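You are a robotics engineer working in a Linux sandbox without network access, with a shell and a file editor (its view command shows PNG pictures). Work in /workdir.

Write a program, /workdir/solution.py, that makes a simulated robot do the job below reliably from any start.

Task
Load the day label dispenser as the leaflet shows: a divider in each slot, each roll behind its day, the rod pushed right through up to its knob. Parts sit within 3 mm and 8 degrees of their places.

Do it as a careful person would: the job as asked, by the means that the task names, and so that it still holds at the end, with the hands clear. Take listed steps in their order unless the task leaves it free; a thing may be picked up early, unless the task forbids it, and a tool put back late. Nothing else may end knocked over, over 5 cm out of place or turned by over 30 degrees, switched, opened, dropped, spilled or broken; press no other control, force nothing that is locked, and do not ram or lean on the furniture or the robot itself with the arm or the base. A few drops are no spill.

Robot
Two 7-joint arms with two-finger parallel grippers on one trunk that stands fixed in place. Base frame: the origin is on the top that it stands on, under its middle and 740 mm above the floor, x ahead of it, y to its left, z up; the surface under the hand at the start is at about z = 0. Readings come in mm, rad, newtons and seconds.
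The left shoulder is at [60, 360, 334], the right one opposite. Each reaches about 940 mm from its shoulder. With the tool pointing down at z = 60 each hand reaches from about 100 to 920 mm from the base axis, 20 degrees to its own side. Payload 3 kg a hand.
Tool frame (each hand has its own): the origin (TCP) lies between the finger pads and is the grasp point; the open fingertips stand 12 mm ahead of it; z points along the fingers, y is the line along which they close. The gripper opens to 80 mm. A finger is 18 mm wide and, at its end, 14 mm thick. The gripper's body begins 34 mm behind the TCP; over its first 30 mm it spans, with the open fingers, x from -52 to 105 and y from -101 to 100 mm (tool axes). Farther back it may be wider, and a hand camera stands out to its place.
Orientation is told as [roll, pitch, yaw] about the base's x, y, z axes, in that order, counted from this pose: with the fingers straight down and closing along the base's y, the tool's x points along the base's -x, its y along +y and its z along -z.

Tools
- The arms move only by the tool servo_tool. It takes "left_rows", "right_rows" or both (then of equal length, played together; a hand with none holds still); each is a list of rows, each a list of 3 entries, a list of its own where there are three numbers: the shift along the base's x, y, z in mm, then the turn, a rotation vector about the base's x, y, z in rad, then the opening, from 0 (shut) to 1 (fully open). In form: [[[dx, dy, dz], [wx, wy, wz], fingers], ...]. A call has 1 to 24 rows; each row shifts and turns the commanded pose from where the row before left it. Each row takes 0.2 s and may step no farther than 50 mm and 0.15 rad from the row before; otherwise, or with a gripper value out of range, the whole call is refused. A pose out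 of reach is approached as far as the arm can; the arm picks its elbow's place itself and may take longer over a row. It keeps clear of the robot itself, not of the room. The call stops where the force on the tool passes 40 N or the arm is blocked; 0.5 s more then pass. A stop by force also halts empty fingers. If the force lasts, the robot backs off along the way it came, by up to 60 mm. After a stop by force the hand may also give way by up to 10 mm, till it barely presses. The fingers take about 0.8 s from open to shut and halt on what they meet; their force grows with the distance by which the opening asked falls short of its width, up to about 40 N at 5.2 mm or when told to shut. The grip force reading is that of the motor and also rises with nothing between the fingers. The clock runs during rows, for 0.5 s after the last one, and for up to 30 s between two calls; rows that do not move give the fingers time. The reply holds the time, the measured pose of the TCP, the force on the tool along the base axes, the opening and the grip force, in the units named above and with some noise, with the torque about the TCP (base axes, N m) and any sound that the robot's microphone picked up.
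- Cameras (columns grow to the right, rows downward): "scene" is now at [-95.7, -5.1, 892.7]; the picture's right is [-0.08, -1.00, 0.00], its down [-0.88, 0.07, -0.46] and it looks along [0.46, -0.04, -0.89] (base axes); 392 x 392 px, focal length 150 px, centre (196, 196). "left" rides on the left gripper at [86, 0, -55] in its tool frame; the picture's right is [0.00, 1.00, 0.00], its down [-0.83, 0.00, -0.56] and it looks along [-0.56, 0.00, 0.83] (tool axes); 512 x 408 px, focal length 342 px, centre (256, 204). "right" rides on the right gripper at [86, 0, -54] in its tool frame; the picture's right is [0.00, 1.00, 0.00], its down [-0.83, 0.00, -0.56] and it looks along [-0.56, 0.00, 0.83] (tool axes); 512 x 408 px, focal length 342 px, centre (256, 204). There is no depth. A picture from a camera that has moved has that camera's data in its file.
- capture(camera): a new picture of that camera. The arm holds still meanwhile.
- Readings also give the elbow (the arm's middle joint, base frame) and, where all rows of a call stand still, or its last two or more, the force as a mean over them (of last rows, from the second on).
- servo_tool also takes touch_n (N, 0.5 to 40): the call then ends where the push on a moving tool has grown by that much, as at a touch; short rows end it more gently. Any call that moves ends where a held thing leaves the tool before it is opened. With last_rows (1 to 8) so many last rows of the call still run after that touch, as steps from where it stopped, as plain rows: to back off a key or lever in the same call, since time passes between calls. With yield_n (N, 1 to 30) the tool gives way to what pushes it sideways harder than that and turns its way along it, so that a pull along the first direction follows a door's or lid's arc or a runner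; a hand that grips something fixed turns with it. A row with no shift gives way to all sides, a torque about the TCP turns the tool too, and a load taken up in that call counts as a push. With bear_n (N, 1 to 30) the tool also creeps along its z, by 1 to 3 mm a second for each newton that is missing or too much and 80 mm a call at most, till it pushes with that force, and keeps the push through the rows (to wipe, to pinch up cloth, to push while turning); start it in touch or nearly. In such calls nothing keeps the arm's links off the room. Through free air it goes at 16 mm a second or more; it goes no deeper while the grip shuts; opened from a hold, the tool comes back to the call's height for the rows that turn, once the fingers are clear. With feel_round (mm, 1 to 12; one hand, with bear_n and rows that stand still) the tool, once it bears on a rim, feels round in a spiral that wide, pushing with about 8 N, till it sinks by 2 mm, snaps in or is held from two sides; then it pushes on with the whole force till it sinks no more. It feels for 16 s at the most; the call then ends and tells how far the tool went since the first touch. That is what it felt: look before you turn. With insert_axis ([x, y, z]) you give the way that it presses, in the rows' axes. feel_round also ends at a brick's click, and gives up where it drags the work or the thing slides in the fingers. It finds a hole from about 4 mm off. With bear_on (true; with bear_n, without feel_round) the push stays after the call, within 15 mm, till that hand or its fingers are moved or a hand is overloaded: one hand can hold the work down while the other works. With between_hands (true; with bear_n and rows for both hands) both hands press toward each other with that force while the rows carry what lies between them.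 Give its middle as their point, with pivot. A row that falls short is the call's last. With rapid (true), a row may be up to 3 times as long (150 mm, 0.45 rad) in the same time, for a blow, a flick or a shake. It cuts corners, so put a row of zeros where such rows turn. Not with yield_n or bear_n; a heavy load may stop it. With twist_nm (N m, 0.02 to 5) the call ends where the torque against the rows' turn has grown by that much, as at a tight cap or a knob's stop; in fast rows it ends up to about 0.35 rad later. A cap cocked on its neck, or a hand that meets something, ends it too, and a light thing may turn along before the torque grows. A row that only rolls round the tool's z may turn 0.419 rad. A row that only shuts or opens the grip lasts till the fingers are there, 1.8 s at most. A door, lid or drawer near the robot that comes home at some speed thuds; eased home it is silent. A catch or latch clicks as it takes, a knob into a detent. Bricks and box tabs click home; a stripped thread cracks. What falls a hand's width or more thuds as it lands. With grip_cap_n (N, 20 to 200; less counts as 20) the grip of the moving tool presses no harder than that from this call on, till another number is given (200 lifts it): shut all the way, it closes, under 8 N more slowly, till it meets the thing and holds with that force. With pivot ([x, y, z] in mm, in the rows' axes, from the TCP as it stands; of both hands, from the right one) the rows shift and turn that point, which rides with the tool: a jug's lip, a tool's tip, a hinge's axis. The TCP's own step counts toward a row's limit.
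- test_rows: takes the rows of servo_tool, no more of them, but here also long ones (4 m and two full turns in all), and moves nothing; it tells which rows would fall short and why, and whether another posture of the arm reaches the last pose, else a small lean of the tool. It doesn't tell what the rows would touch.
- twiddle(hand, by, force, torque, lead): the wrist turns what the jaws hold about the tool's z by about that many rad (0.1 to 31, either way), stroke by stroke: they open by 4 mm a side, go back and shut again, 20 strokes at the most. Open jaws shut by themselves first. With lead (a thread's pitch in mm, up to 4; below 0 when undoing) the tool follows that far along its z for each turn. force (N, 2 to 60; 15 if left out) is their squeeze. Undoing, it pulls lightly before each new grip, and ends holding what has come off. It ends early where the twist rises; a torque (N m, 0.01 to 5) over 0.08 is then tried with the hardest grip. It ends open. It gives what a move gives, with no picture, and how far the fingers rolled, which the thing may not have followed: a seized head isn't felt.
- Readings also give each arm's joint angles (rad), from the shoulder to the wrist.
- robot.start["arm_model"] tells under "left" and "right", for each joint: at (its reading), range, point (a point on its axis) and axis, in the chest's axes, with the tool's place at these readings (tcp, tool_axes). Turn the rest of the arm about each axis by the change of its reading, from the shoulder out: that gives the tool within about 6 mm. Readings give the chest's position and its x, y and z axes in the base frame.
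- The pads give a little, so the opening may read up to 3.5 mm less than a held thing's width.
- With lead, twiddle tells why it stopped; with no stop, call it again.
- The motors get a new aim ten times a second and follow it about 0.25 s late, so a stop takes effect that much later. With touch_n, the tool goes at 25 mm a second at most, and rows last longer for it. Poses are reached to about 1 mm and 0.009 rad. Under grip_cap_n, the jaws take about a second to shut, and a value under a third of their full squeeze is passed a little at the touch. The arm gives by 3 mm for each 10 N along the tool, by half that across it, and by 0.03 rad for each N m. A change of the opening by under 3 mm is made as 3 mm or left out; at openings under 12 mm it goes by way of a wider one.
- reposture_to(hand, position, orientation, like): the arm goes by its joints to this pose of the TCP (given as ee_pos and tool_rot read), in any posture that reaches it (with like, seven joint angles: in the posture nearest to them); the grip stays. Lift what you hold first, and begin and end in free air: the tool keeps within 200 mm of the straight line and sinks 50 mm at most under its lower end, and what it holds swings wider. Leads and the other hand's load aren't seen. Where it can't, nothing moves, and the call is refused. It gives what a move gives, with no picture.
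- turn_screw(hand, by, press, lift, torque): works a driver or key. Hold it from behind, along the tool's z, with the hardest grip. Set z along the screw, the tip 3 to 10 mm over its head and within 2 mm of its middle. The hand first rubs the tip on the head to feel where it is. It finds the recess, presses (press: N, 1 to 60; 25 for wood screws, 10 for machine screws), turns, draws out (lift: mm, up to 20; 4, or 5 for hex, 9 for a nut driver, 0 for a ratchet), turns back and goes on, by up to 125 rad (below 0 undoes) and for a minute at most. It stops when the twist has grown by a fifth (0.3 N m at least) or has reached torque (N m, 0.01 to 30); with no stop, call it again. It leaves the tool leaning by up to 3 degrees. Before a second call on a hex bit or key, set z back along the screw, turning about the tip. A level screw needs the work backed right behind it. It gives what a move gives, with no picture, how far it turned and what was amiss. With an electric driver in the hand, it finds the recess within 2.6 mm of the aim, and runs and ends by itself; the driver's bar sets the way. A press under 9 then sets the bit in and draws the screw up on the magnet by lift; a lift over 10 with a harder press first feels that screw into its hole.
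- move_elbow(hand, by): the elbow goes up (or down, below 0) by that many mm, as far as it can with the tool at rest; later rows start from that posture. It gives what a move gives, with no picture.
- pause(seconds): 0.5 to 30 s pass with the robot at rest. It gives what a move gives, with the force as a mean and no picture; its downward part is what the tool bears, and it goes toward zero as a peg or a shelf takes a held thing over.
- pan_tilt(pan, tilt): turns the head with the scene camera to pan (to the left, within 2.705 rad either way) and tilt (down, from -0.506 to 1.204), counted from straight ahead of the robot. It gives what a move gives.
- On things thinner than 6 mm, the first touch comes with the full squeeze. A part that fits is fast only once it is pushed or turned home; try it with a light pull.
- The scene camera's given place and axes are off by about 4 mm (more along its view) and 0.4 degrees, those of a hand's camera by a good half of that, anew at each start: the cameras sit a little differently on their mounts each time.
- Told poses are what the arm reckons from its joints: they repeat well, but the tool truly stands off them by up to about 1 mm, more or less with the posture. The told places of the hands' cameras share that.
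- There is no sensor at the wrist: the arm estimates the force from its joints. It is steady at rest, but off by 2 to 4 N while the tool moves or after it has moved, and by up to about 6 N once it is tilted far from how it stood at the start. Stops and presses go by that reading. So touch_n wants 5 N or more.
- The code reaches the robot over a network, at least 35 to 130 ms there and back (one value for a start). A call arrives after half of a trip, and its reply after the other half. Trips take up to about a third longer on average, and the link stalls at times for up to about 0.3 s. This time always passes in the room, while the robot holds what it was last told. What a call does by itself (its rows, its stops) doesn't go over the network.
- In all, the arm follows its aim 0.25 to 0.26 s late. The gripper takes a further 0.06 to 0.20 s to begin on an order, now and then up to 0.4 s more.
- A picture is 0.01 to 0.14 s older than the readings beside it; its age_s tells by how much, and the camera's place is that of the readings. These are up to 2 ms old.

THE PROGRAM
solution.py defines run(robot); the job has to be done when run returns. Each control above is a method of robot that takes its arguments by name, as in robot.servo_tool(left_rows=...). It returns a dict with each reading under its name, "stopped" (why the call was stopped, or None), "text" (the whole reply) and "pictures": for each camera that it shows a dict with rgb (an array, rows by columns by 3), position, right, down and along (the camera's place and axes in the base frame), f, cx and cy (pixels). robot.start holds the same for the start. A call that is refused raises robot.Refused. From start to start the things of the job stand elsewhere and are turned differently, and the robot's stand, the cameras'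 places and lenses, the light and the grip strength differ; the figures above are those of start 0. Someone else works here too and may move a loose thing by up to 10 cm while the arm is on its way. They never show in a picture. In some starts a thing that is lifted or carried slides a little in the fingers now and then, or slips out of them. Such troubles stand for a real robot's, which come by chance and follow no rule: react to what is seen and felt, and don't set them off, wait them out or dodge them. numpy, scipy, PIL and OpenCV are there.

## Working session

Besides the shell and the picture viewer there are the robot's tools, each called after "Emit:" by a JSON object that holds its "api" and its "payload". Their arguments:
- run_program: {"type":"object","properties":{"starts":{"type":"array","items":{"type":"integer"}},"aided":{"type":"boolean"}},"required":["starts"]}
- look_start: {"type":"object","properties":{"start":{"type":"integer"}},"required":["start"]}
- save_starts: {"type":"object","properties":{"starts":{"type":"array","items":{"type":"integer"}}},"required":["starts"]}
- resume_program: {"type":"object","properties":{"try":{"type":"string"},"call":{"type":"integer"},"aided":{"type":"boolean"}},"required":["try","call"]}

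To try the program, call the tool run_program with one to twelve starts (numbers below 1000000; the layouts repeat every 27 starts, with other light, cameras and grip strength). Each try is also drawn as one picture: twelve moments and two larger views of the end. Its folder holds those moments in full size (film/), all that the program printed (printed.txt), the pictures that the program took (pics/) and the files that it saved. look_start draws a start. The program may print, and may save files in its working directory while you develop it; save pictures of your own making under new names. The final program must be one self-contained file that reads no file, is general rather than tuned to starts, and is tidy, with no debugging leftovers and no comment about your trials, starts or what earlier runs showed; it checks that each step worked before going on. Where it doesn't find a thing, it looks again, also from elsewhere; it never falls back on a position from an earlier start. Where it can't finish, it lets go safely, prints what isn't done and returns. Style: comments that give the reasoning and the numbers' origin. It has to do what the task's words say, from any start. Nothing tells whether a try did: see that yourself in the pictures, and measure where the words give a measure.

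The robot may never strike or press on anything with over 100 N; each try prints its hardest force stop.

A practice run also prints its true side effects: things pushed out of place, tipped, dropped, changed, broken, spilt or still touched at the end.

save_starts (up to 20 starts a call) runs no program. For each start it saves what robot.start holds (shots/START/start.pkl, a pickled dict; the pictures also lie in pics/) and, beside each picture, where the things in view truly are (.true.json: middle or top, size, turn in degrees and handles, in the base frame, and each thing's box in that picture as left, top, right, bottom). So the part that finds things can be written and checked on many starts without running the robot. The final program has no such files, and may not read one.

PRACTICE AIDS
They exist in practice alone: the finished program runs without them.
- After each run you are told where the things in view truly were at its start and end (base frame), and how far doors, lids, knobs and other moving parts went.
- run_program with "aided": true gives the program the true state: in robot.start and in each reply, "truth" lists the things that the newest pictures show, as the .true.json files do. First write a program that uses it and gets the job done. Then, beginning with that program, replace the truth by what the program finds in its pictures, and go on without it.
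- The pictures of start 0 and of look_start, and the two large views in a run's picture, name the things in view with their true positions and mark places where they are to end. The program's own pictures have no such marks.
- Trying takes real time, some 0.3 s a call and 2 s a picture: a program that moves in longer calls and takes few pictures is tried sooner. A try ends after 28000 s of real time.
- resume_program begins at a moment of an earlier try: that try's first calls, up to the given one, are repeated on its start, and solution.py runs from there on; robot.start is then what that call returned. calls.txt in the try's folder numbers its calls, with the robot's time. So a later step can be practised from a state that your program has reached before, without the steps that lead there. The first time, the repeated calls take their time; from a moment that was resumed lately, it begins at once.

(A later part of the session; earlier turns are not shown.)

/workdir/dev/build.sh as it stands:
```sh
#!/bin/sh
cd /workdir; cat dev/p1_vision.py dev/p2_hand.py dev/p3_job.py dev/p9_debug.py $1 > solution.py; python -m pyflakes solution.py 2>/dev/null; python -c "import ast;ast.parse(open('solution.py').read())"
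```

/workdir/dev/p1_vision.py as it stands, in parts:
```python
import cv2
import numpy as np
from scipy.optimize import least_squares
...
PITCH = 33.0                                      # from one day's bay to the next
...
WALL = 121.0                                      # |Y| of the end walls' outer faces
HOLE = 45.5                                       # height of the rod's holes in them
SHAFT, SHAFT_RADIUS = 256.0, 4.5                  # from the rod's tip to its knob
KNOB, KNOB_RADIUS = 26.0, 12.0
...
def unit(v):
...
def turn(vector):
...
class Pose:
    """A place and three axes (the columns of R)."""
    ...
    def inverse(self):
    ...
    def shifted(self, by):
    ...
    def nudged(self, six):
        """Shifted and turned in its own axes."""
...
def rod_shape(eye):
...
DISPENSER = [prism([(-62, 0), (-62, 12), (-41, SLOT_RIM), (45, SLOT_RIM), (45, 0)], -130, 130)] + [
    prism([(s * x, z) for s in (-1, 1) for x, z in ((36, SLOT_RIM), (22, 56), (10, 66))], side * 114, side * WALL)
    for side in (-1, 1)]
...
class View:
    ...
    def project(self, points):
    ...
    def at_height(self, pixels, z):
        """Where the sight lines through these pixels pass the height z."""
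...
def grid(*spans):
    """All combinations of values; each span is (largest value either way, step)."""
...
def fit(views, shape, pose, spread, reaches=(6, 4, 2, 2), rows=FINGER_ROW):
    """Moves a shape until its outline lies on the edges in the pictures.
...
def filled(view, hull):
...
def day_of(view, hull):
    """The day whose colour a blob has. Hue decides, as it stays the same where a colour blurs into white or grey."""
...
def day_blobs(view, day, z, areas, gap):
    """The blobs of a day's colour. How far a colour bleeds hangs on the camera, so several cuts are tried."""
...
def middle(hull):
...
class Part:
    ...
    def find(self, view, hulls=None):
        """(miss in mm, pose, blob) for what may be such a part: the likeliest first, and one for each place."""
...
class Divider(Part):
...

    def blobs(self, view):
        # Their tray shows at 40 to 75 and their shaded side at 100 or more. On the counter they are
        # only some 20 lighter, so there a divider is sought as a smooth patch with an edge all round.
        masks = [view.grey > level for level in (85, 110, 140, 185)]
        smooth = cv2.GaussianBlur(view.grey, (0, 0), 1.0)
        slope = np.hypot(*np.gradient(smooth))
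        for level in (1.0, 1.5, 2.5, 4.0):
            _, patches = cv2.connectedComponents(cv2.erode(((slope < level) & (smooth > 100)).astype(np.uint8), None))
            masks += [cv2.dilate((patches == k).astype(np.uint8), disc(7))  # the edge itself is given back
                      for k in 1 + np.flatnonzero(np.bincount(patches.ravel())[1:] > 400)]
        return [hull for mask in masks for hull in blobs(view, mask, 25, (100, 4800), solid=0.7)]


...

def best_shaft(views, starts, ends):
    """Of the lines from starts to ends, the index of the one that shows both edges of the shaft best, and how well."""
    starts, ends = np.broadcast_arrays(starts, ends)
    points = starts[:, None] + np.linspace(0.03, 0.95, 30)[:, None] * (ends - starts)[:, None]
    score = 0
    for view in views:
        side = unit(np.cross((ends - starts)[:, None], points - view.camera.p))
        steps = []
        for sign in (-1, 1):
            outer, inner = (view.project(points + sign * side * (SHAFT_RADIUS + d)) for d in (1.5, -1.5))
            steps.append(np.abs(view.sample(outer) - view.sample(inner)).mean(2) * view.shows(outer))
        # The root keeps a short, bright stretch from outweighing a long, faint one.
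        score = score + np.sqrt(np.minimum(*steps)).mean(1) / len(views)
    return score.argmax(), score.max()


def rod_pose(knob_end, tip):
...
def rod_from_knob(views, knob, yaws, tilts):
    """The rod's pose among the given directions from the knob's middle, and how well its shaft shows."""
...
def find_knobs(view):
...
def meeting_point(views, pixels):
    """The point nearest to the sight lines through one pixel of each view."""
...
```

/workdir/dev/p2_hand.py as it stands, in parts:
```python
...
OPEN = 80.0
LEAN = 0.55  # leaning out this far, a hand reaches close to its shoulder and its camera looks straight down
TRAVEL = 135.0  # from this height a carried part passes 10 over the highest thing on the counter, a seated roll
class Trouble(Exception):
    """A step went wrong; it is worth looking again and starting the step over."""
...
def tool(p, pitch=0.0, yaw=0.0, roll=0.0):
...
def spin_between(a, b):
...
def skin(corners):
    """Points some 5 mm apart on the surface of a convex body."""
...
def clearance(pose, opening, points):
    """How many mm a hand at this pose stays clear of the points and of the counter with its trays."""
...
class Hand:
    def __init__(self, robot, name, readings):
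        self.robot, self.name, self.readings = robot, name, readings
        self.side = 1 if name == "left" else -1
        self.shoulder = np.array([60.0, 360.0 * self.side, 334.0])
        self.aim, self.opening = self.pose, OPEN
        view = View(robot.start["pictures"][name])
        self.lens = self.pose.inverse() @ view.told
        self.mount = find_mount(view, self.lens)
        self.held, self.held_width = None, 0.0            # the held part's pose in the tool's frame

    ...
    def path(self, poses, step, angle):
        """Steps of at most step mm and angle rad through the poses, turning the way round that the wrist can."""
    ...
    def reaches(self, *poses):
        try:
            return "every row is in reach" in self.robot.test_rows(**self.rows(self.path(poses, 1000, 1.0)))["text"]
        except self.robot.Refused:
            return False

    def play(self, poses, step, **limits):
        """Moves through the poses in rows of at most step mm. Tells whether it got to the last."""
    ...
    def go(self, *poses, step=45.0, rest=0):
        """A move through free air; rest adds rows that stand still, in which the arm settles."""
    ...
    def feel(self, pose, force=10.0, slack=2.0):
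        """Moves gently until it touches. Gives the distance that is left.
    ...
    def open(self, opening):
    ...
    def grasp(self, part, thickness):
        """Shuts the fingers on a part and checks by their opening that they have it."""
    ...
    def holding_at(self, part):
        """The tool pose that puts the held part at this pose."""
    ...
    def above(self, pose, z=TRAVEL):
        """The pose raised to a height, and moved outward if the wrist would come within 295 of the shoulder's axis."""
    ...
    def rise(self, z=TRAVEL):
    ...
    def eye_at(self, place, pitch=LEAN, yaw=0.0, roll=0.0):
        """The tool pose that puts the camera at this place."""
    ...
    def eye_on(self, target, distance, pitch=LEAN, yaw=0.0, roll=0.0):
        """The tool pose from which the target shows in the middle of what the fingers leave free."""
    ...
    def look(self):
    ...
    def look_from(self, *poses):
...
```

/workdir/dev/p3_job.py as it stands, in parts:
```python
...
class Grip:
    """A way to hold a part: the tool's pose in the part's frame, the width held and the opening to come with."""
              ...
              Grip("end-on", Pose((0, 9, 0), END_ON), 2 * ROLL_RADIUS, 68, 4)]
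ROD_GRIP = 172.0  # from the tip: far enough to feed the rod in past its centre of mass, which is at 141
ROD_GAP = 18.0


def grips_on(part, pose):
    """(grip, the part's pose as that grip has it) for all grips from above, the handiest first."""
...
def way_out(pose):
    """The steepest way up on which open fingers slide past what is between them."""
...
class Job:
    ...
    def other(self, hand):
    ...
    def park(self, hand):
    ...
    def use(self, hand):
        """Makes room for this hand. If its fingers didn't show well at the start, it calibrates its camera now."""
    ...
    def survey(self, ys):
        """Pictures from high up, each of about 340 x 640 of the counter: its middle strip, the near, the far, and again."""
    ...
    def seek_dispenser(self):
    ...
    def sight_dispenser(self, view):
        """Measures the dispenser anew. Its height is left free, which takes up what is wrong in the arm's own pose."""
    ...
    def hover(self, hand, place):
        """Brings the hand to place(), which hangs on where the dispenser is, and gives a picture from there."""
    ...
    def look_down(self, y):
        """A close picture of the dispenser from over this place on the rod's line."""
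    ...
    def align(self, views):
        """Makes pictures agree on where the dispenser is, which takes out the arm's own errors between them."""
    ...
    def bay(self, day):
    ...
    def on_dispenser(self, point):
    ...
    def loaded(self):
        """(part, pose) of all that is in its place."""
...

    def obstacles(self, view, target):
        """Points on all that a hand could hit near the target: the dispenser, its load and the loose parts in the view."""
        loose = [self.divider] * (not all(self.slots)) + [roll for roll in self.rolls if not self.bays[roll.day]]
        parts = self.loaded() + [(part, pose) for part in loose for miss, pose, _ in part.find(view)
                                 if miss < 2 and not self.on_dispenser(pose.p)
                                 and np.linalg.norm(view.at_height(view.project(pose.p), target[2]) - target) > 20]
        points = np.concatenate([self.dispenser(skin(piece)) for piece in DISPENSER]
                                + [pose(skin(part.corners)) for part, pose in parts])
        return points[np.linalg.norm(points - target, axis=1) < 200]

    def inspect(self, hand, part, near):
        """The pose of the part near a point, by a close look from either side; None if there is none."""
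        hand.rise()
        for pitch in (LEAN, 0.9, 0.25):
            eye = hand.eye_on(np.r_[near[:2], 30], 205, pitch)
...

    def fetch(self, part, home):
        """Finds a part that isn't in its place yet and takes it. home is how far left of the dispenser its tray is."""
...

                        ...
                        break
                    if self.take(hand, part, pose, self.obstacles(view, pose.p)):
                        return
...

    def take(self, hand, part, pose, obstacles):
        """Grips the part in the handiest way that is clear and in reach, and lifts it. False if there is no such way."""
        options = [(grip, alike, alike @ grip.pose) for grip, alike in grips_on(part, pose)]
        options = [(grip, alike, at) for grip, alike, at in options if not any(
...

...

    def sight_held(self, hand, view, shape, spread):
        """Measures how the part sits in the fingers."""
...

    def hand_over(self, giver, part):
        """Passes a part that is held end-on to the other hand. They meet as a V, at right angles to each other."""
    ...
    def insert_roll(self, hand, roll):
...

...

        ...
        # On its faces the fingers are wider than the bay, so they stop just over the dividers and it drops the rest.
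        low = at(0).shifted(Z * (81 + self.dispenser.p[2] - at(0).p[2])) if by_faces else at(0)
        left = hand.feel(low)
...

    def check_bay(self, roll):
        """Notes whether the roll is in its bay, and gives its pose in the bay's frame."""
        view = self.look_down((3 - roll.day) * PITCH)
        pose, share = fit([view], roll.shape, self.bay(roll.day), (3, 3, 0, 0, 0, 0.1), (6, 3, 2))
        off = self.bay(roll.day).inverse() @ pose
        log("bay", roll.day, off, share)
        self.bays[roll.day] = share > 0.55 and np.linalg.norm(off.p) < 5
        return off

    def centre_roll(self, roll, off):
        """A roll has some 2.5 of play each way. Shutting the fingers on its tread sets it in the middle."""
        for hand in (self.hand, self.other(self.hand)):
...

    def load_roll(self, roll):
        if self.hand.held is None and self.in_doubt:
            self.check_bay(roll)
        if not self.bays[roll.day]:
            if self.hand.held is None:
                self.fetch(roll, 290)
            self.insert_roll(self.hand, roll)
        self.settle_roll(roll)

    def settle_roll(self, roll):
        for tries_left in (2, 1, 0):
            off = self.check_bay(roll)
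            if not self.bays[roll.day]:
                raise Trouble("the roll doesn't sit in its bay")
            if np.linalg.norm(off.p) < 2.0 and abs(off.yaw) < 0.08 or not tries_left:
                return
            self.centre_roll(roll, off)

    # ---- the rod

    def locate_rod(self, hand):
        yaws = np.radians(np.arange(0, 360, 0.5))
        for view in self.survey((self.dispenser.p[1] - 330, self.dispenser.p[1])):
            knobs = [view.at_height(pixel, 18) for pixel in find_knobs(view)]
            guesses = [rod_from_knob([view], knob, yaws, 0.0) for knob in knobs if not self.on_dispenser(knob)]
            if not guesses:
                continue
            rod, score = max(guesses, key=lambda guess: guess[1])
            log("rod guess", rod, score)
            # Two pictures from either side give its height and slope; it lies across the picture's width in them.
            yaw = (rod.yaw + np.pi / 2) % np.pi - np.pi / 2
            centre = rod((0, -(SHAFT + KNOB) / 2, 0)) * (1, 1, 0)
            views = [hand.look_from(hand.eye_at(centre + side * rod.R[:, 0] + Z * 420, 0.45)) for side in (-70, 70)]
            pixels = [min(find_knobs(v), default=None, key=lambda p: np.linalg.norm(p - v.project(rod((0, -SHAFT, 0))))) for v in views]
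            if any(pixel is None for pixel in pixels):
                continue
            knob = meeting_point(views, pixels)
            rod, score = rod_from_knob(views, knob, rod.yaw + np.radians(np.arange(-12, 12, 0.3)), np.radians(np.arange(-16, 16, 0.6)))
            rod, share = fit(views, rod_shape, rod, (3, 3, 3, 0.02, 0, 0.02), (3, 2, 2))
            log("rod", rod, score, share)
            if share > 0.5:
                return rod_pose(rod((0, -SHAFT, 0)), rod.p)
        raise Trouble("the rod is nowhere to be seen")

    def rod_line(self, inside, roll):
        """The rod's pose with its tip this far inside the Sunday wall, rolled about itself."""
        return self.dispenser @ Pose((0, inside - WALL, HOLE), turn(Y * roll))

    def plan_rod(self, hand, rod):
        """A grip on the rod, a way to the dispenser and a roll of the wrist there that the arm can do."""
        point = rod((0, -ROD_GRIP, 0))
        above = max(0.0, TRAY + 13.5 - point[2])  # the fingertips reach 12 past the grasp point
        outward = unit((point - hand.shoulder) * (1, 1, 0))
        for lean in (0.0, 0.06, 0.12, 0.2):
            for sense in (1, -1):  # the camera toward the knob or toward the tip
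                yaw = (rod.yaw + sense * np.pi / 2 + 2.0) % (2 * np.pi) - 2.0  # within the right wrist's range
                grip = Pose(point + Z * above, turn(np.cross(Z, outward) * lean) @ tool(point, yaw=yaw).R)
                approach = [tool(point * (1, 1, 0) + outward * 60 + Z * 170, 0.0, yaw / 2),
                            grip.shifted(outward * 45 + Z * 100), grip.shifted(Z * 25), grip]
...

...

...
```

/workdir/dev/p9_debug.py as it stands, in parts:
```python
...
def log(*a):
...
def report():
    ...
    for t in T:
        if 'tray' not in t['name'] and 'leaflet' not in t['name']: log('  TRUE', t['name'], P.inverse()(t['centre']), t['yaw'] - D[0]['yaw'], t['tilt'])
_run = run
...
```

View /tmp/a.png

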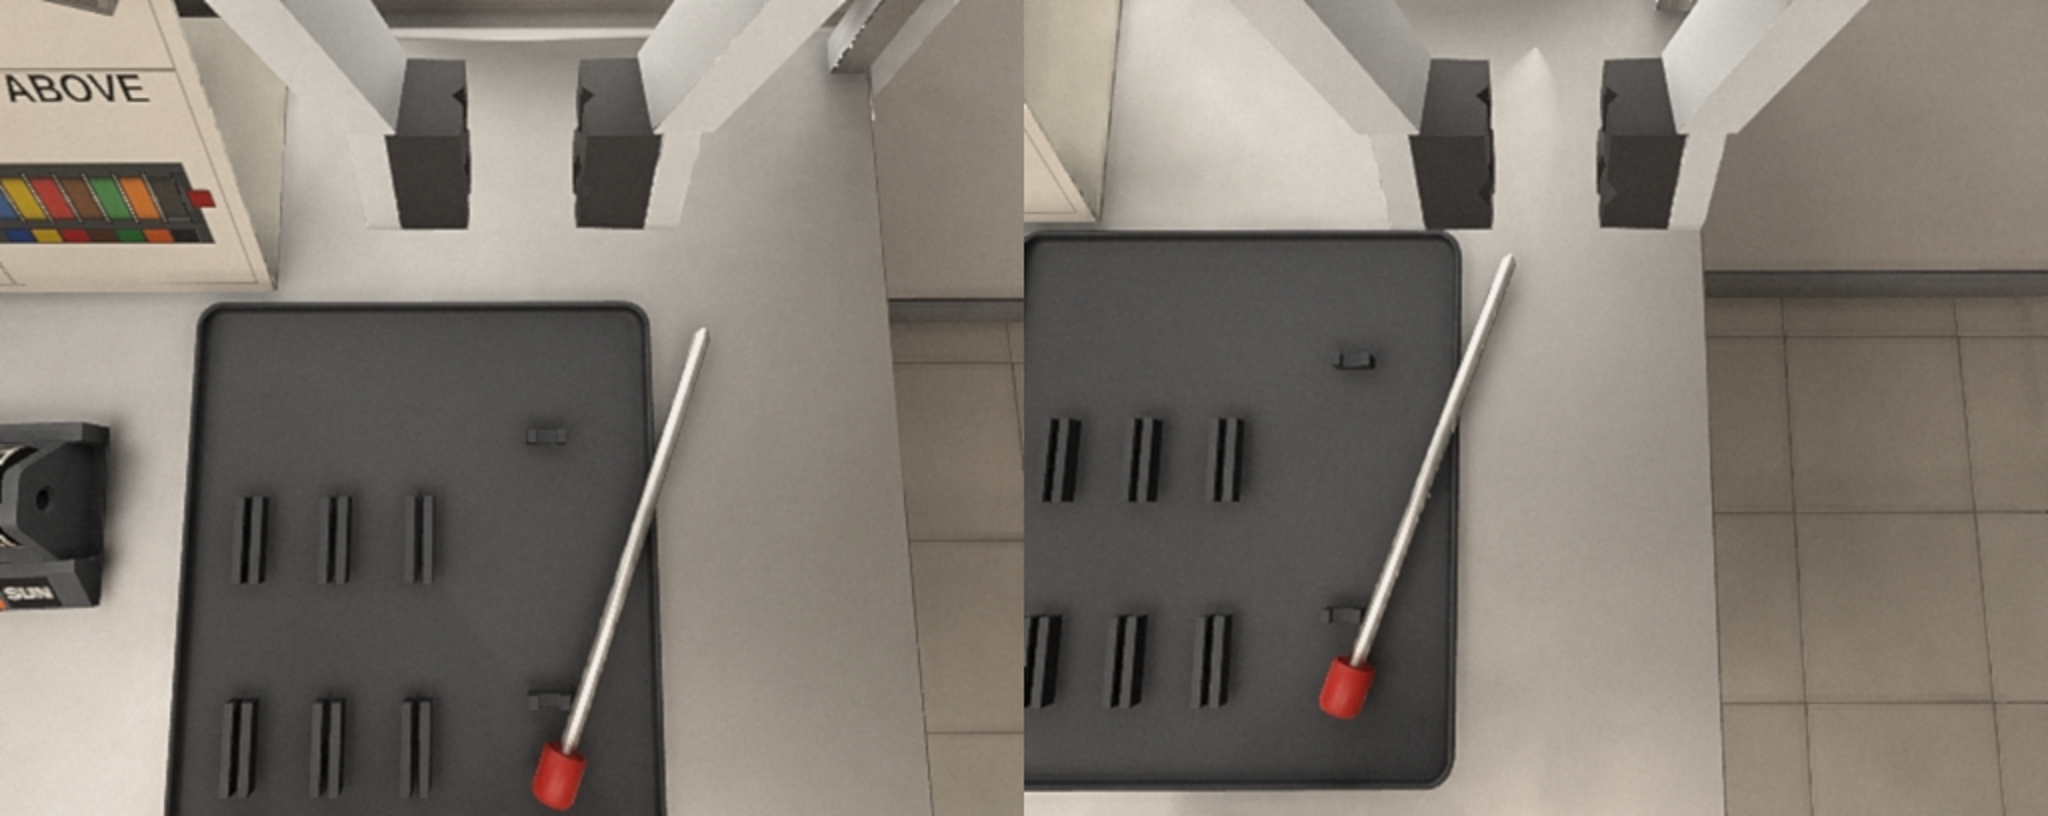

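```bash
cd /workdir/dev; python - <<'EOF'
s=open('p3_job.py').read()
a=s.index('    # ---- the rod')
s=s[:a]+'''    # ---- the rod

    def locate_rod(self, hand):
        yaws = np.radians(np.arange(0, 360, 0.5))
        for view in self.survey([self.dispenser.p[1] + zone for zone in (-330, 0)]):
            guesses = [rod_from_knob([view], view.at_height(pixel, 18), yaws, 0.0) for pixel in find_knobs(view)]
            for rod, score in sorted(guesses, key=lambda guess: -guess[1])[:2]:
                log("rod guess", rod, score)
                if score < 3.5 or self.on_dispenser(rod((0, -SHAFT - KNOB / 2, 0))):
                    continue
                # Two pictures from either side of it give its height and slope.
                centre = rod((0, -SHAFT * 0.6, 0)) * (1, 1, 0)
                places = [hand.eye_at(centre + side * rod.R[:, 0] + Z * 420, 0.45) for side in (-70, 70)]
                if not self.use(hand).reaches(*places):
                    places = [hand.eye_at(centre + (60, side, 400), 0.6) for side in (-70, 70)]
                views = [hand.look_from(place) for place in places]
                pixels = [min(find_knobs(each), default=None,
                              key=lambda pixel: np.linalg.norm(pixel - each.project(rod((0, -SHAFT, 0))))) for each in views]
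                if any(pixel is None for pixel in pixels):
                    continue
                rod, score = rod_from_knob(views, meeting_point(views, pixels), rod.yaw + np.radians(np.arange(-12, 12, 0.3)),
                                           np.radians(np.arange(-25, 25, 0.6)))
                rod, share = fit(views, rod_shape, rod, (3, 3, 3, 0.02, 0, 0.02), (3, 2, 2))
                log("rod", rod, score, share)
                if share > 0.45 and score > 3.5:
                    return rod_pose(rod((0, -SHAFT, 0)), rod.p)
        raise Trouble("the rod is nowhere to be seen")

    def rod_line(self, inside, roll):
        """The rod's pose with its tip this far inside the Sunday wall, rolled about itself."""
        return self.dispenser @ Pose((0, inside - WALL, HOLE), turn(Y * roll))

    def plan_rod(self, hand, rod):
        """A grip on the rod, a way to the dispenser and a roll of the wrist there that the arm can do."""
        obstacles = self.obstacles()
        tip = self.dispenser.inverse()(rod.p)
        caught = tip[1] + WALL + 15 if self.on_dispenser(rod.p) and 35 < tip[2] < 56 else 0  # in the hole: draw it out first
        # It has to be fed in past its centre of mass, 141 from the tip, before it can be let go.
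        for distance, lean, sense in itertools.product((172, 200, 228), (0.0, 0.1, 0.2), (1, -1)):
            at = rod @ tool((0, -distance, 0), yaw=sense * np.pi / 2)
            at = Pose(at.p, turn(np.cross(Z, unit(at.p - hand.shoulder)) * lean) @ at.R)
            at = at.shifted(Z * max(0.0, 13.5 - at.p[2]))  # the fingertips reach 12 past the grasp point
            approach = [hand.above(at), at.shifted(Z * 30)]
            if self.has_failed(at) or clearance(at, 26, obstacles) < 0 or not hand.reaches(*approach, at):
                continue
            held, drawn = at.inverse() @ rod, at.shifted(-rod.R[:, 1] * caught)
            for roll in (0.0, 0.2, 0.35, 0.45, 0.55, 0.62):
                # The line passes close to the shoulder; tested 6 nearer still, it leaves room for later corrections.
                feed = [(self.rod_line(inside, roll) @ held.inverse()).shifted(-X * 6)
                        for inside in np.linspace(-ROD_GAP, distance - 20, 6)]
                # It is swung round where its tip stays short of the leaflet.
                place = np.array([365, feed[0].p[1] - 20, 125])
                carry = [drawn, drawn.shifted(Z * 30), hand.above(drawn), Pose(place, at.R), Pose(place, feed[0].R),
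                         Pose((feed[0].p + place) / 2, feed[0].R), feed[0].shifted(X * 6)]
                if hand.reaches(*approach, at, *carry, *feed):
                    log("rod plan", distance, lean, sense, roll)
                    return Grip("shaft", held.inverse(), 2 * SHAFT_RADIUS, 26, 0), approach, carry, roll
        raise Trouble("the rod lies out of reach")

    def watch_rod(self, eye, choices):
        """A picture of the Sunday end by the free hand, from the first (pitch, distance) that it can reach."""
        for pitch, distance in choices:
            def place():
                return eye.eye_on(self.dispenser((-15, -90, 40)), distance, pitch, self.dispenser.yaw, -0.3)
            if eye.reaches(place()):
                return self.hover(eye, place)
        raise Trouble("the free hand can't get a view of the rod")

    def sight_rod(self, hand):
        """Measures the held rod against the dispenser with the other hand's camera, from above and from the front."""
        eye, reach = self.other(hand), -hand.grip.pose.p[1]
        views = self.align([self.watch_rod(eye, itertools.product(pitches, (250, 290, 330)))
                            for pitches in ((LEAN, 0.7), (-0.1, 0.05, 0.2))])
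        expected = hand.pose @ hand.held
        rod = rod_pose(expected((0, -SHAFT, 0)), expected.p)
        # It may have slid or tipped between the pads, but not across them.
        slide = unit(np.cross(rod.R[:, 1], hand.pose.R[:, 1]))
        near, far = grid((12, 1), (40, 1)).T[:, :, None]
        starts, ends = rod((0, -reach, 0)) + near * slide, rod.p + far * slide
        best, _ = best_shaft(views, starts, ends)
        along = unit(ends[best] - starts[best])
        guess = rod_pose(starts[best] - along * (SHAFT - reach), starts[best] + along * reach)
        seen, share = fit(views, rod_shape, guess, (3, 1, 3, 0.02, 0, 0.02), (3, 2, 2))
        log("held rod", rod.inverse() @ guess, rod.inverse() @ seen, share)
        if share < 0.45:
            raise Trouble("the held rod doesn't show")
        hand.held = hand.pose.inverse() @ seen @ rod.inverse() @ expected

    def feed_rod(self, hand, roll):
        """Feeds the held rod in until the fingers are 20 from the wall, and lets go."""
        def at(inside):
            return hand.holding_at(self.rod_line(inside, roll))

        self.sight_rod(hand)
        for _ in range(4):
            hand.go(at(-ROD_GAP), rest=1)
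            self.sight_rod(hand)
            hand.go(at(-8), step=10)
            # The dispenser slides at about the force that counts as a touch, so see that it stayed put.
            before, left = self.dispenser, hand.feel(at(14), 8)
            seen = self.sight_dispenser(self.other(hand).look())
            moved = np.linalg.norm((self.dispenser.p - before.p)[:2])
            log("rod in", left, moved)
            if left < 4 and seen and moved < 3:
                left = hand.feel(at(-hand.grip.pose.p[1] - 20), 8)
                log("rod fed", left)
                if self.dispenser.inverse()((hand.pose @ hand.held).p)[1] + WALL > 145:
                    hand.open(22)
                    hand.go(hand.aim @ Pose((0, 0, -35)), step=20)
                    return
            if not hand.play([at(-ROD_GAP)], 20):
                hand.open(22)  # to lift it now would lift the dispenser
                break
            roll = min(roll + 0.15, 0.62)  # in case it was the arm's reach that ended the feed
        raise Trouble("the rod doesn't go in")

    def knob_gap(self):
        """How far the knob stands off the Sunday wall; None if it isn't on the line of the holes."""
        hand = self.use(self.right)
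        hand.rise(150)
        views = self.align([self.hover(hand, lambda: hand.eye_at(self.dispenser((x, -110, 280)), pitch, self.dispenser.yaw))
                            for x, pitch in ((-50, 0.4), (20, 0.65))])
        for pixel in find_knobs(views[0]):
            x, y, _ = self.dispenser.inverse()(views[0].at_height(pixel, HOLE))
            if abs(x) < 6 and y < -WALL:
                guess = self.rod_line(y + WALL + SHAFT + KNOB / 2, 0)
                rod, share = fit(views, lambda eye: rod_shape(eye)[:1], guess, (3, 3, 3, 0, 0, 0), (4, 3, 2))
                off = guess.inverse() @ rod
                gap = -WALL - self.dispenser.inverse()(rod((0, -SHAFT, 0)))[1]
                log("knob", gap, off, share)
                if share > 0.5 and abs(off.p[2]) < 5 and gap < 115:
                    return gap
        return None

    def push_rod(self, gap):
        """Pushes on the knob's end with the side of the shut fingers, which are 18 wide."""
        hand = self.right

        def behind(distance, up=3):
            return self.dispenser @ tool((0, -WALL - KNOB - 9 - distance, HOLE), 0.0, np.pi / 2, -roll) @ Pose((0, 0, -up))

        for roll in (0.0, 0.2, 0.4, 0.6):
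            way = [hand.above(behind(gap + 12, 45)), behind(gap + 12, 45), behind(gap + 12)]
            if hand.reaches(*way, *(behind(d).shifted(-X * 6) for d in np.linspace(gap, 0, 5))):
                break
        hand.opening = 0
        hand.go(*way[:2], step=30)
        hand.feel(way[2])
        left = hand.feel(behind(-1.5), 8)
        log("rod pushed", roll, left)
        back = hand.aim.shifted(-self.dispenser.R[:, 1] * 10)
        hand.go(back, back @ Pose((0, 0, -60)), step=20)

    def load_rod(self):
        gap = self.knob_gap() if self.in_doubt else None
        if gap is None:
            hand = self.use(self.right)
            rod = self.locate_rod(hand)
            grip, approach, carry, roll = self.plan_rod(hand, rod)
            self.pick_up(hand, grip, rod, approach)
            hand.go(*carry[:2], step=10)
            hand.go(*carry[2:], step=30)
            self.feed_rod(hand, roll)
            gap = self.knob_gap()
        for _ in range(3):
            if gap is None or gap < 1.5:
                break
            self.push_rod(gap)
            gap = self.knob_gap()
        if gap is None or gap >= 1.5:
            raise Trouble("the rod isn't home")
        self.rod_home = True

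    # ---- the whole job

    def set_down(self, hand):
        """Lowers what the hand holds until it rests, and lets go: the rod where it is, the rest before the dispenser."""
        if hand.grip.kind != "shaft":
            hand.rise()
            hand.play([Pose(self.dispenser((-125, 0, TRAVEL)), hand.aim.R)], 30)
        hand.feel(Pose(hand.aim.p * (1, 1, 0), hand.aim.R))
        hand.open(hand.grip.opening)

    def recover(self, let_go):
        """Gets the hands up and free after trouble. A divider or roll may stay in the hand for another try."""
        for hand in self.hands:
            with contextlib.suppress(Trouble, self.robot.Refused):
                if hand.held is not None and (let_go or hand.grip.kind in ("shaft", "end-on")):
                    self.set_down(hand)
            with contextlib.suppress(Trouble, self.robot.Refused):
                hand.rise()

    def attempt(self, step, *arguments):
        """Runs a step, and again after any trouble; it then begins by looking at how things stand."""
        for tries_left in range(5, -1, -1):
            try:
                step(*arguments)
                self.in_doubt, self.failed_grips = False, []
                return
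            except (Trouble, self.robot.Refused) as trouble:
                print(f"Trouble: {trouble}.")
                log("TROUBLE", trouble)
                self.in_doubt = True
                self.recover(let_go=tries_left % 3 == 0)
        raise Trouble("a step failed six times over")

    def do(self):
        for hand in self.hands:
            self.attempt(hand.rise, 350)  # over the leaflet, beside which they start
        self.attempt(self.use, self.right)
        self.attempt(self.seek_dispenser)
        while not all(self.slots):
            self.attempt(self.load_divider)
        for roll in self.rolls:
            if not self.bays[roll.day]:
                self.attempt(self.load_roll, roll)
        self.attempt(self.load_rod)
        self.attempt(self.settle_rolls)

    def undone(self):
        return ([f"divider {k + 1}" for k in range(6) if not self.slots[k]]
                + [roll.name for roll in self.rolls if not self.bays[roll.day]] + ["rod"] * (not self.rod_home))


def run(robot):
    job = Job(robot)
    try:
        job.do()
        print("The dispenser is loaded.")
    except Trouble as trouble:
        print(f"Giving up: {trouble}. Not in place: {', '.join(job.undone()) or 'a roll may be off centre'}.")
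    for hand in job.hands:
        with contextlib.suppress(Trouble, robot.Refused):
            job.park(hand)
'''
# --- obstacles split, failed grips, pick_up without the lift
a=s.index('    def obstacles('); b=s.index('    def inspect(')
s=s[:a]+'''    def obstacles(self, loose=()):
        """Points on all that a hand could hit: the dispenser, its load and the given loose parts."""
        return np.concatenate([self.dispenser(skin(piece)) for piece in DISPENSER]
                              + [pose(skin(part.corners)) for part, pose in self.loaded() + list(loose)])

    def neighbours(self, view, target):
        """(part, pose) of the loose dividers and rolls in the view, but for the one at target."""
        kinds = [self.divider] * (not all(self.slots)) + [roll for roll in self.rolls if not self.bays[roll.day]]
        return [(part, pose) for part in kinds for miss, pose, _ in part.find(view)
                if miss < 2 and not self.on_dispenser(pose.p)
                and np.linalg.norm(view.at_height(view.project(pose.p), target[2]) - target) > 20]

    def has_failed(self, at):
        return any(np.linalg.norm(at.p - failed.p) < 15 and np.linalg.norm(spin_between(at, failed)) < 0.22
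                   for failed in self.failed_grips)

'''+s[b:]
s=s.replace("self.obstacles(view, pose.p))","self.obstacles(self.neighbours(view, pose.p)))")
a=s.index('        options = [(grip, alike, alike @ grip.pose)'); b=s.index('    def sight_held(')
s=s[:a]+'''        obstacles = obstacles[np.linalg.norm(obstacles - pose.p, axis=1) < 200]
        for low, high in ((3, np.inf), (-1, 3)):  # a tight way is still worth a try, as the hand goes by feel
            for grip, alike in grips_on(part, pose):
                at = alike @ grip.pose
                out = way_out(at)
                gap = min(clearance(at.shifted(out * back), grip.opening, obstacles) for back in (0, 15, 35))
                approach = [hand.above(at.shifted(out * 55)), at.shifted(out * 55), at.shifted(out * 32)]
                if low < gap <= high and not self.has_failed(at) and hand.reaches(*approach, at):
                    log("take", hand.name, grip.kind, at, gap)
                    self.pick_up(hand, grip, alike, approach)
                    hand.go(at.shifted(out * 20), step=8)  # slowly out of its holder
                    hand.go(*approach[1::-1], step=30)
                    if grip.kind == "end-on":
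                        self.hand_over(hand, part)
                    return True
        return False

    def pick_up(self, hand, grip, pose, approach):
        at = pose @ grip.pose
        hand.grip, hand.opening = grip, grip.opening
        hand.go(*approach, step=30)
        left = hand.feel(at)
        log("felt", left)
        # At what lies low, the fingertips may come down on the counter or a tray's rim and still be deep enough.
        if left > (7.5 if grip.kind in ("end-on", "shaft") else 3) or not hand.grasp(pose, grip.width):
            self.failed_grips.append(at)
            hand.open(grip.opening)
            hand.go(*approach[::-1], step=30)
            raise Trouble("the fingers missed the part")

'''+s[b:]
s=s.replace("ROD_GRIP = 172.0  # from the tip: far enough to feed the rod in past its centre of mass, which is at 141\nROD_GAP = 18.0\n","ROD_GAP = 18.0  # between the rod's tip and the wall while it is lined up\n")
s=s.replace("Z * (81 + self","Z * (85 + self")
a=s.index('    def check_bay('); b=s.index('    def centre_roll(')
s=s[:a]+'''    def check_bay(self, roll):
        """Notes whether the roll is in its bay, and gives its pose in the bay's frame."""
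        view = self.look_down((3 - roll.day) * PITCH)
        pose, share = fit([view], roll.shape, self.bay(roll.day), (3, 3, 0, 0, 0, 0.1), (6, 3, 2))
        off = self.bay(roll.day).inverse() @ pose
        tread = cv2.convexHull(view.project(pose(roll.corners * (1, 0.8, 1))).astype(np.float32))[:, 0]
        log("bay", roll.day, off, share, roll.fills(view, tread))
        self.bays[roll.day] = share > 0.4 and np.linalg.norm(off.p) < 5 and roll.fills(view, tread)
        return off

'''+s[b:]
a=s.index('    def load_roll('); b=s.index('    # ---- the rod')
s=s[:a]+'''    def load_roll(self, roll):
        if self.hand.held is None and self.in_doubt:
            self.check_bay(roll)
        if not self.bays[roll.day]:
            if self.hand.held is None:
                self.fetch(roll, 290)
            self.insert_roll(self.hand, roll)
            self.check_bay(roll)
            if not self.bays[roll.day]:
                raise Trouble("the roll doesn't sit in its bay")

    def settle_rolls(self):
        """Comes last, as a roll creeps on for a while after it is let go, and again when the dispenser is nudged."""
        self.use(self.left).rise(150)
        for roll in self.rolls:
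            for tries_left in (2, 1, 0):
                off = self.check_bay(roll)
                if not self.bays[roll.day]:
                    raise Trouble(f"the {roll.name} doesn't show in its bay")
                if np.linalg.norm(off.p) < 2.0 and abs(off.yaw) < 0.08 or not tries_left:
                    break
                self.centre_roll(roll, off)

'''+s[b:]
open('p3_job.py','w').write(s)

s=open('p1_vision.py').read()
s=s.replace("import cv2\n","import contextlib\nimport itertools\n\nimport cv2\n",1)
a=s.index('''    def blobs(self, view):
        hulls = day_blobs'''); b=s.index('def best_shaft')
s=s[:a]+'''    def fills(self, view, hull):
        """Whether a patch looks like this roll. An empty bay is as black as Sunday, but has no light print or core."""
        inner = filled(view, 0.65 * hull + 0.35 * middle(hull))
        return day_of(view, hull) == self.day and (self.day < 6 or np.mean(view.grey[inner] > 110) > 0.03)

    def blobs(self, view):
        return [hull for hull in day_blobs(view, self.day, 35, (600, 3800), gap=7) if self.fills(view, hull)]


'''+s[b:]
open('p1_vision.py','w').write(s)

s=open('p2_hand.py').read()
s=s.replace('''        try:
            return "every row is in reach" in self.robot.test_rows(**self.rows(self.path(poses, 1000, 1.0)))["text"]
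''','''        """Only the ends of rows are tested, so the way is cut into as many as one call takes."""
        paths = (self.path(poses, step, step / 200) for step in (60, 90, 130, 200, 400, 4000))
        try:
            rows = self.rows(next(path for path in paths if len(path) <= 24))
            return "every row is in reach" in self.robot.test_rows(**rows)["text"]
''')
s=s.replace("        self.held, self.held_width = None, 0.0            # the held part's pose in the tool's frame","        self.held = None  # the held part's pose in the tool's frame\n        self.grip, self.held_width = None, 0.0")
open('p2_hand.py','w').write(s)
s=open('p9_debug.py').read()
s=s.replace("P.inverse()(t['centre']), t['yaw']","np.round(P.inverse()(t['centre']), 1), t['yaw']")
open('p9_debug.py','w').write(s)
EOF
cat > e_rod.py <<'EOF'
OFF = 2.0
def do(self):
    self.slots = [True] * 6; self.bays = [True] * 7
    for hand in self.hands:
        if hand.width < 79: hand.open(OPEN)
    self.use(self.right); self.seek_dispenser()
    self.attempt(self.load_rod)
    self.attempt(self.settle_rolls)
Job.do = do
EOF
sh build.sh dev/e_rod.py
```

```text
(no output)
```

Emit:
{"api": "resume_program", "payload": {"try": "017_start18", "call": 353, "aided": true}}

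```text
start 18: the program ran to its end; ended at 740 s after 382 calls; force stops 0; side effects: none; picture: runs/018_start18/film.png
truly, at the start (base frame, mm): day label dispenser middle [358.0, -74.0, 33.0], turned -88.0 degrees; monday label roll middle [357.0, 198.0, 31.0], turned -90.0 degrees; tuesday label roll middle [232.0, 186.0, 31.0], turned -90.0 degrees; wednesday label roll middle [234.0, 313.0, 31.0], turned -18.0 degrees; thursday label roll middle [357.0, 136.0, 31.0], turned -90.0 degrees; friday label roll middle [232.0, 244.0, 31.0], turned -90.0 degrees; saturday label roll middle [357.0, 260.0, 31.0], turned -90.0 degrees; sunday label roll middle [232.0, 128.0, 31.0], turned -90.0 degrees; roll divider middle [232.0, -295.0, 36.0], turned -90.0 degrees; roll divider middle [232.0, -345.0, 36.0], turned -90.0 degrees; roll divider middle [347.0, -345.0, 36.0], turned -90.0 degrees; roll divider middle [347.0, -395.0, 36.0], turned -90.0 degrees; dispenser rod middle [339.0, -518.0, 17.0], turned 160.0 degrees; day label leaflet middle [597.0, -90.0, 133.0], turned -90.0 degrees; black divider tray middle [327.0, -395.0, 10.0], turned -90.0 degrees; white roll tray middle [327.0, 215.0, 6.0], turned -90.0 degrees
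truly, at the end (base frame, mm): day label dispenser middle [358.0, -54.0, 33.0], turned -87.0 degrees; monday label roll middle [362.0, 46.0, 45.0], turned -87.0 degrees; tuesday label roll middle [365.0, 11.0, 45.0], turned -87.0 degrees; wednesday label roll middle [366.0, -22.0, 45.0], turned -87.0 degrees; thursday label roll middle [368.0, -54.0, 45.0], turned -87.0 degrees; friday label roll middle [366.0, -88.0, 45.0], turned -87.0 degrees; saturday label roll middle [371.0, -119.0, 45.0], turned -87.0 degrees; sunday label roll middle [373.0, -153.0, 45.0], turned -87.0 degrees; roll divider middle [364.0, -4.0, 37.0], turned -87.0 degrees; roll divider middle [369.0, -103.0, 37.0], turned -87.0 degrees; roll divider middle [370.0, -136.0, 37.0], turned -87.0 degrees; roll divider middle [365.0, -37.0, 37.0], turned -87.0 degrees; roll divider middle [366.0, -70.0, 37.0], turned -87.0 degrees; dispenser rod middle [382.0, -331.0, 21.0], turned -88.0 degrees; black divider tray middle [349.0, -394.0, 10.0], turned -90.0 degrees; white roll tray middle [327.0, 218.0, 6.0], turned -90.0 degrees
Trouble: the left hand didn't get where it was sent.
Trouble: the free hand can't get a view of the rod.
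Trouble: the free hand can't get a view of the rod.
Trouble: the free hand can't get a view of the rod.
Trouble: the left hand didn't get where it was sent.
Trouble: the free hand can't get a view of the rod.
Giving up: a step failed six times over. Not in place: rod.
```

Emit:
{"api": "resume_program", "payload": {"try": "017_start17", "call": 405, "aided": true}}

```text
start 17: the program ran to its end; ended at 562 s after 224 calls; force stops 1, the hardest at 40 N; side effects: none; picture: runs/019_start17/film.png
truly, at the start (base frame, mm): day label dispenser middle [344.0, -88.0, 33.0], turned -105.0 degrees; monday label roll middle [357.0, 198.0, 31.0], turned -90.0 degrees; tuesday label roll middle [232.0, 186.0, 31.0], turned -90.0 degrees; wednesday label roll middle [232.0, 302.0, 31.0], turned -90.0 degrees; thursday label roll middle [357.0, 136.0, 31.0], turned -90.0 degrees; friday label roll middle [232.0, 244.0, 31.0], turned -90.0 degrees; saturday label roll middle [355.0, 277.0, 31.0], turned 52.0 degrees; sunday label roll middle [232.0, 128.0, 31.0], turned -90.0 degrees; roll divider middle [232.0, -295.0, 36.0], turned -90.0 degrees; roll divider middle [232.0, -345.0, 36.0], turned -90.0 degrees; roll divider middle [232.0, -395.0, 36.0], turned -90.0 degrees; roll divider middle [347.0, -295.0, 36.0], turned -90.0 degrees; roll divider middle [347.0, -345.0, 36.0], turned -90.0 degrees; roll divider middle [347.0, -395.0, 36.0], turned -90.0 degrees; dispenser rod middle [327.0, -470.0, 18.0], turned 180.0 degrees; day label leaflet middle [597.0, -90.0, 133.0], turned -90.0 degrees
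truly, at the end (base frame, mm): day label dispenser middle [347.0, -76.0, 33.0], turned -105.0 degrees; monday label roll middle [378.0, 18.0, 45.0], turned -105.0 degrees; tuesday label roll middle [373.0, -14.0, 45.0], turned -104.0 degrees; wednesday label roll middle [366.0, -46.0, 45.0], turned -105.0 degrees; thursday label roll middle [357.0, -79.0, 45.0], turned -105.0 degrees; friday label roll middle [349.0, -111.0, 45.0], turned -105.0 degrees; saturday label roll middle [341.0, -142.0, 45.0], turned 75.0 degrees; sunday label roll middle [332.0, -174.0, 45.0], turned -105.0 degrees; roll divider middle [351.0, -94.0, 37.0], turned -105.0 degrees; roll divider middle [343.0, -126.0, 37.0], turned -105.0 degrees; roll divider middle [334.0, -158.0, 37.0], turned -105.0 degrees; roll divider middle [368.0, -30.0, 37.0], turned -105.0 degrees; roll divider middle [359.0, -62.0, 37.0], turned -105.0 degrees; dispenser rod middle [276.0, -345.0, 19.0], turned -110.0 degrees; black divider tray middle [327.0, -396.0, 10.0], turned -90.0 degrees; white roll tray middle [327.0, 215.0, 6.0], turned -90.0 degrees
Trouble: the rod doesn't go in.
Trouble: the rod lies out of reach.
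Trouble: the rod lies out of reach.
Trouble: the rod lies out of reach.
Trouble: the rod lies out of reach.
Trouble: the rod lies out of reach.
Giving up: a step failed six times over. Not in place: rod.
```

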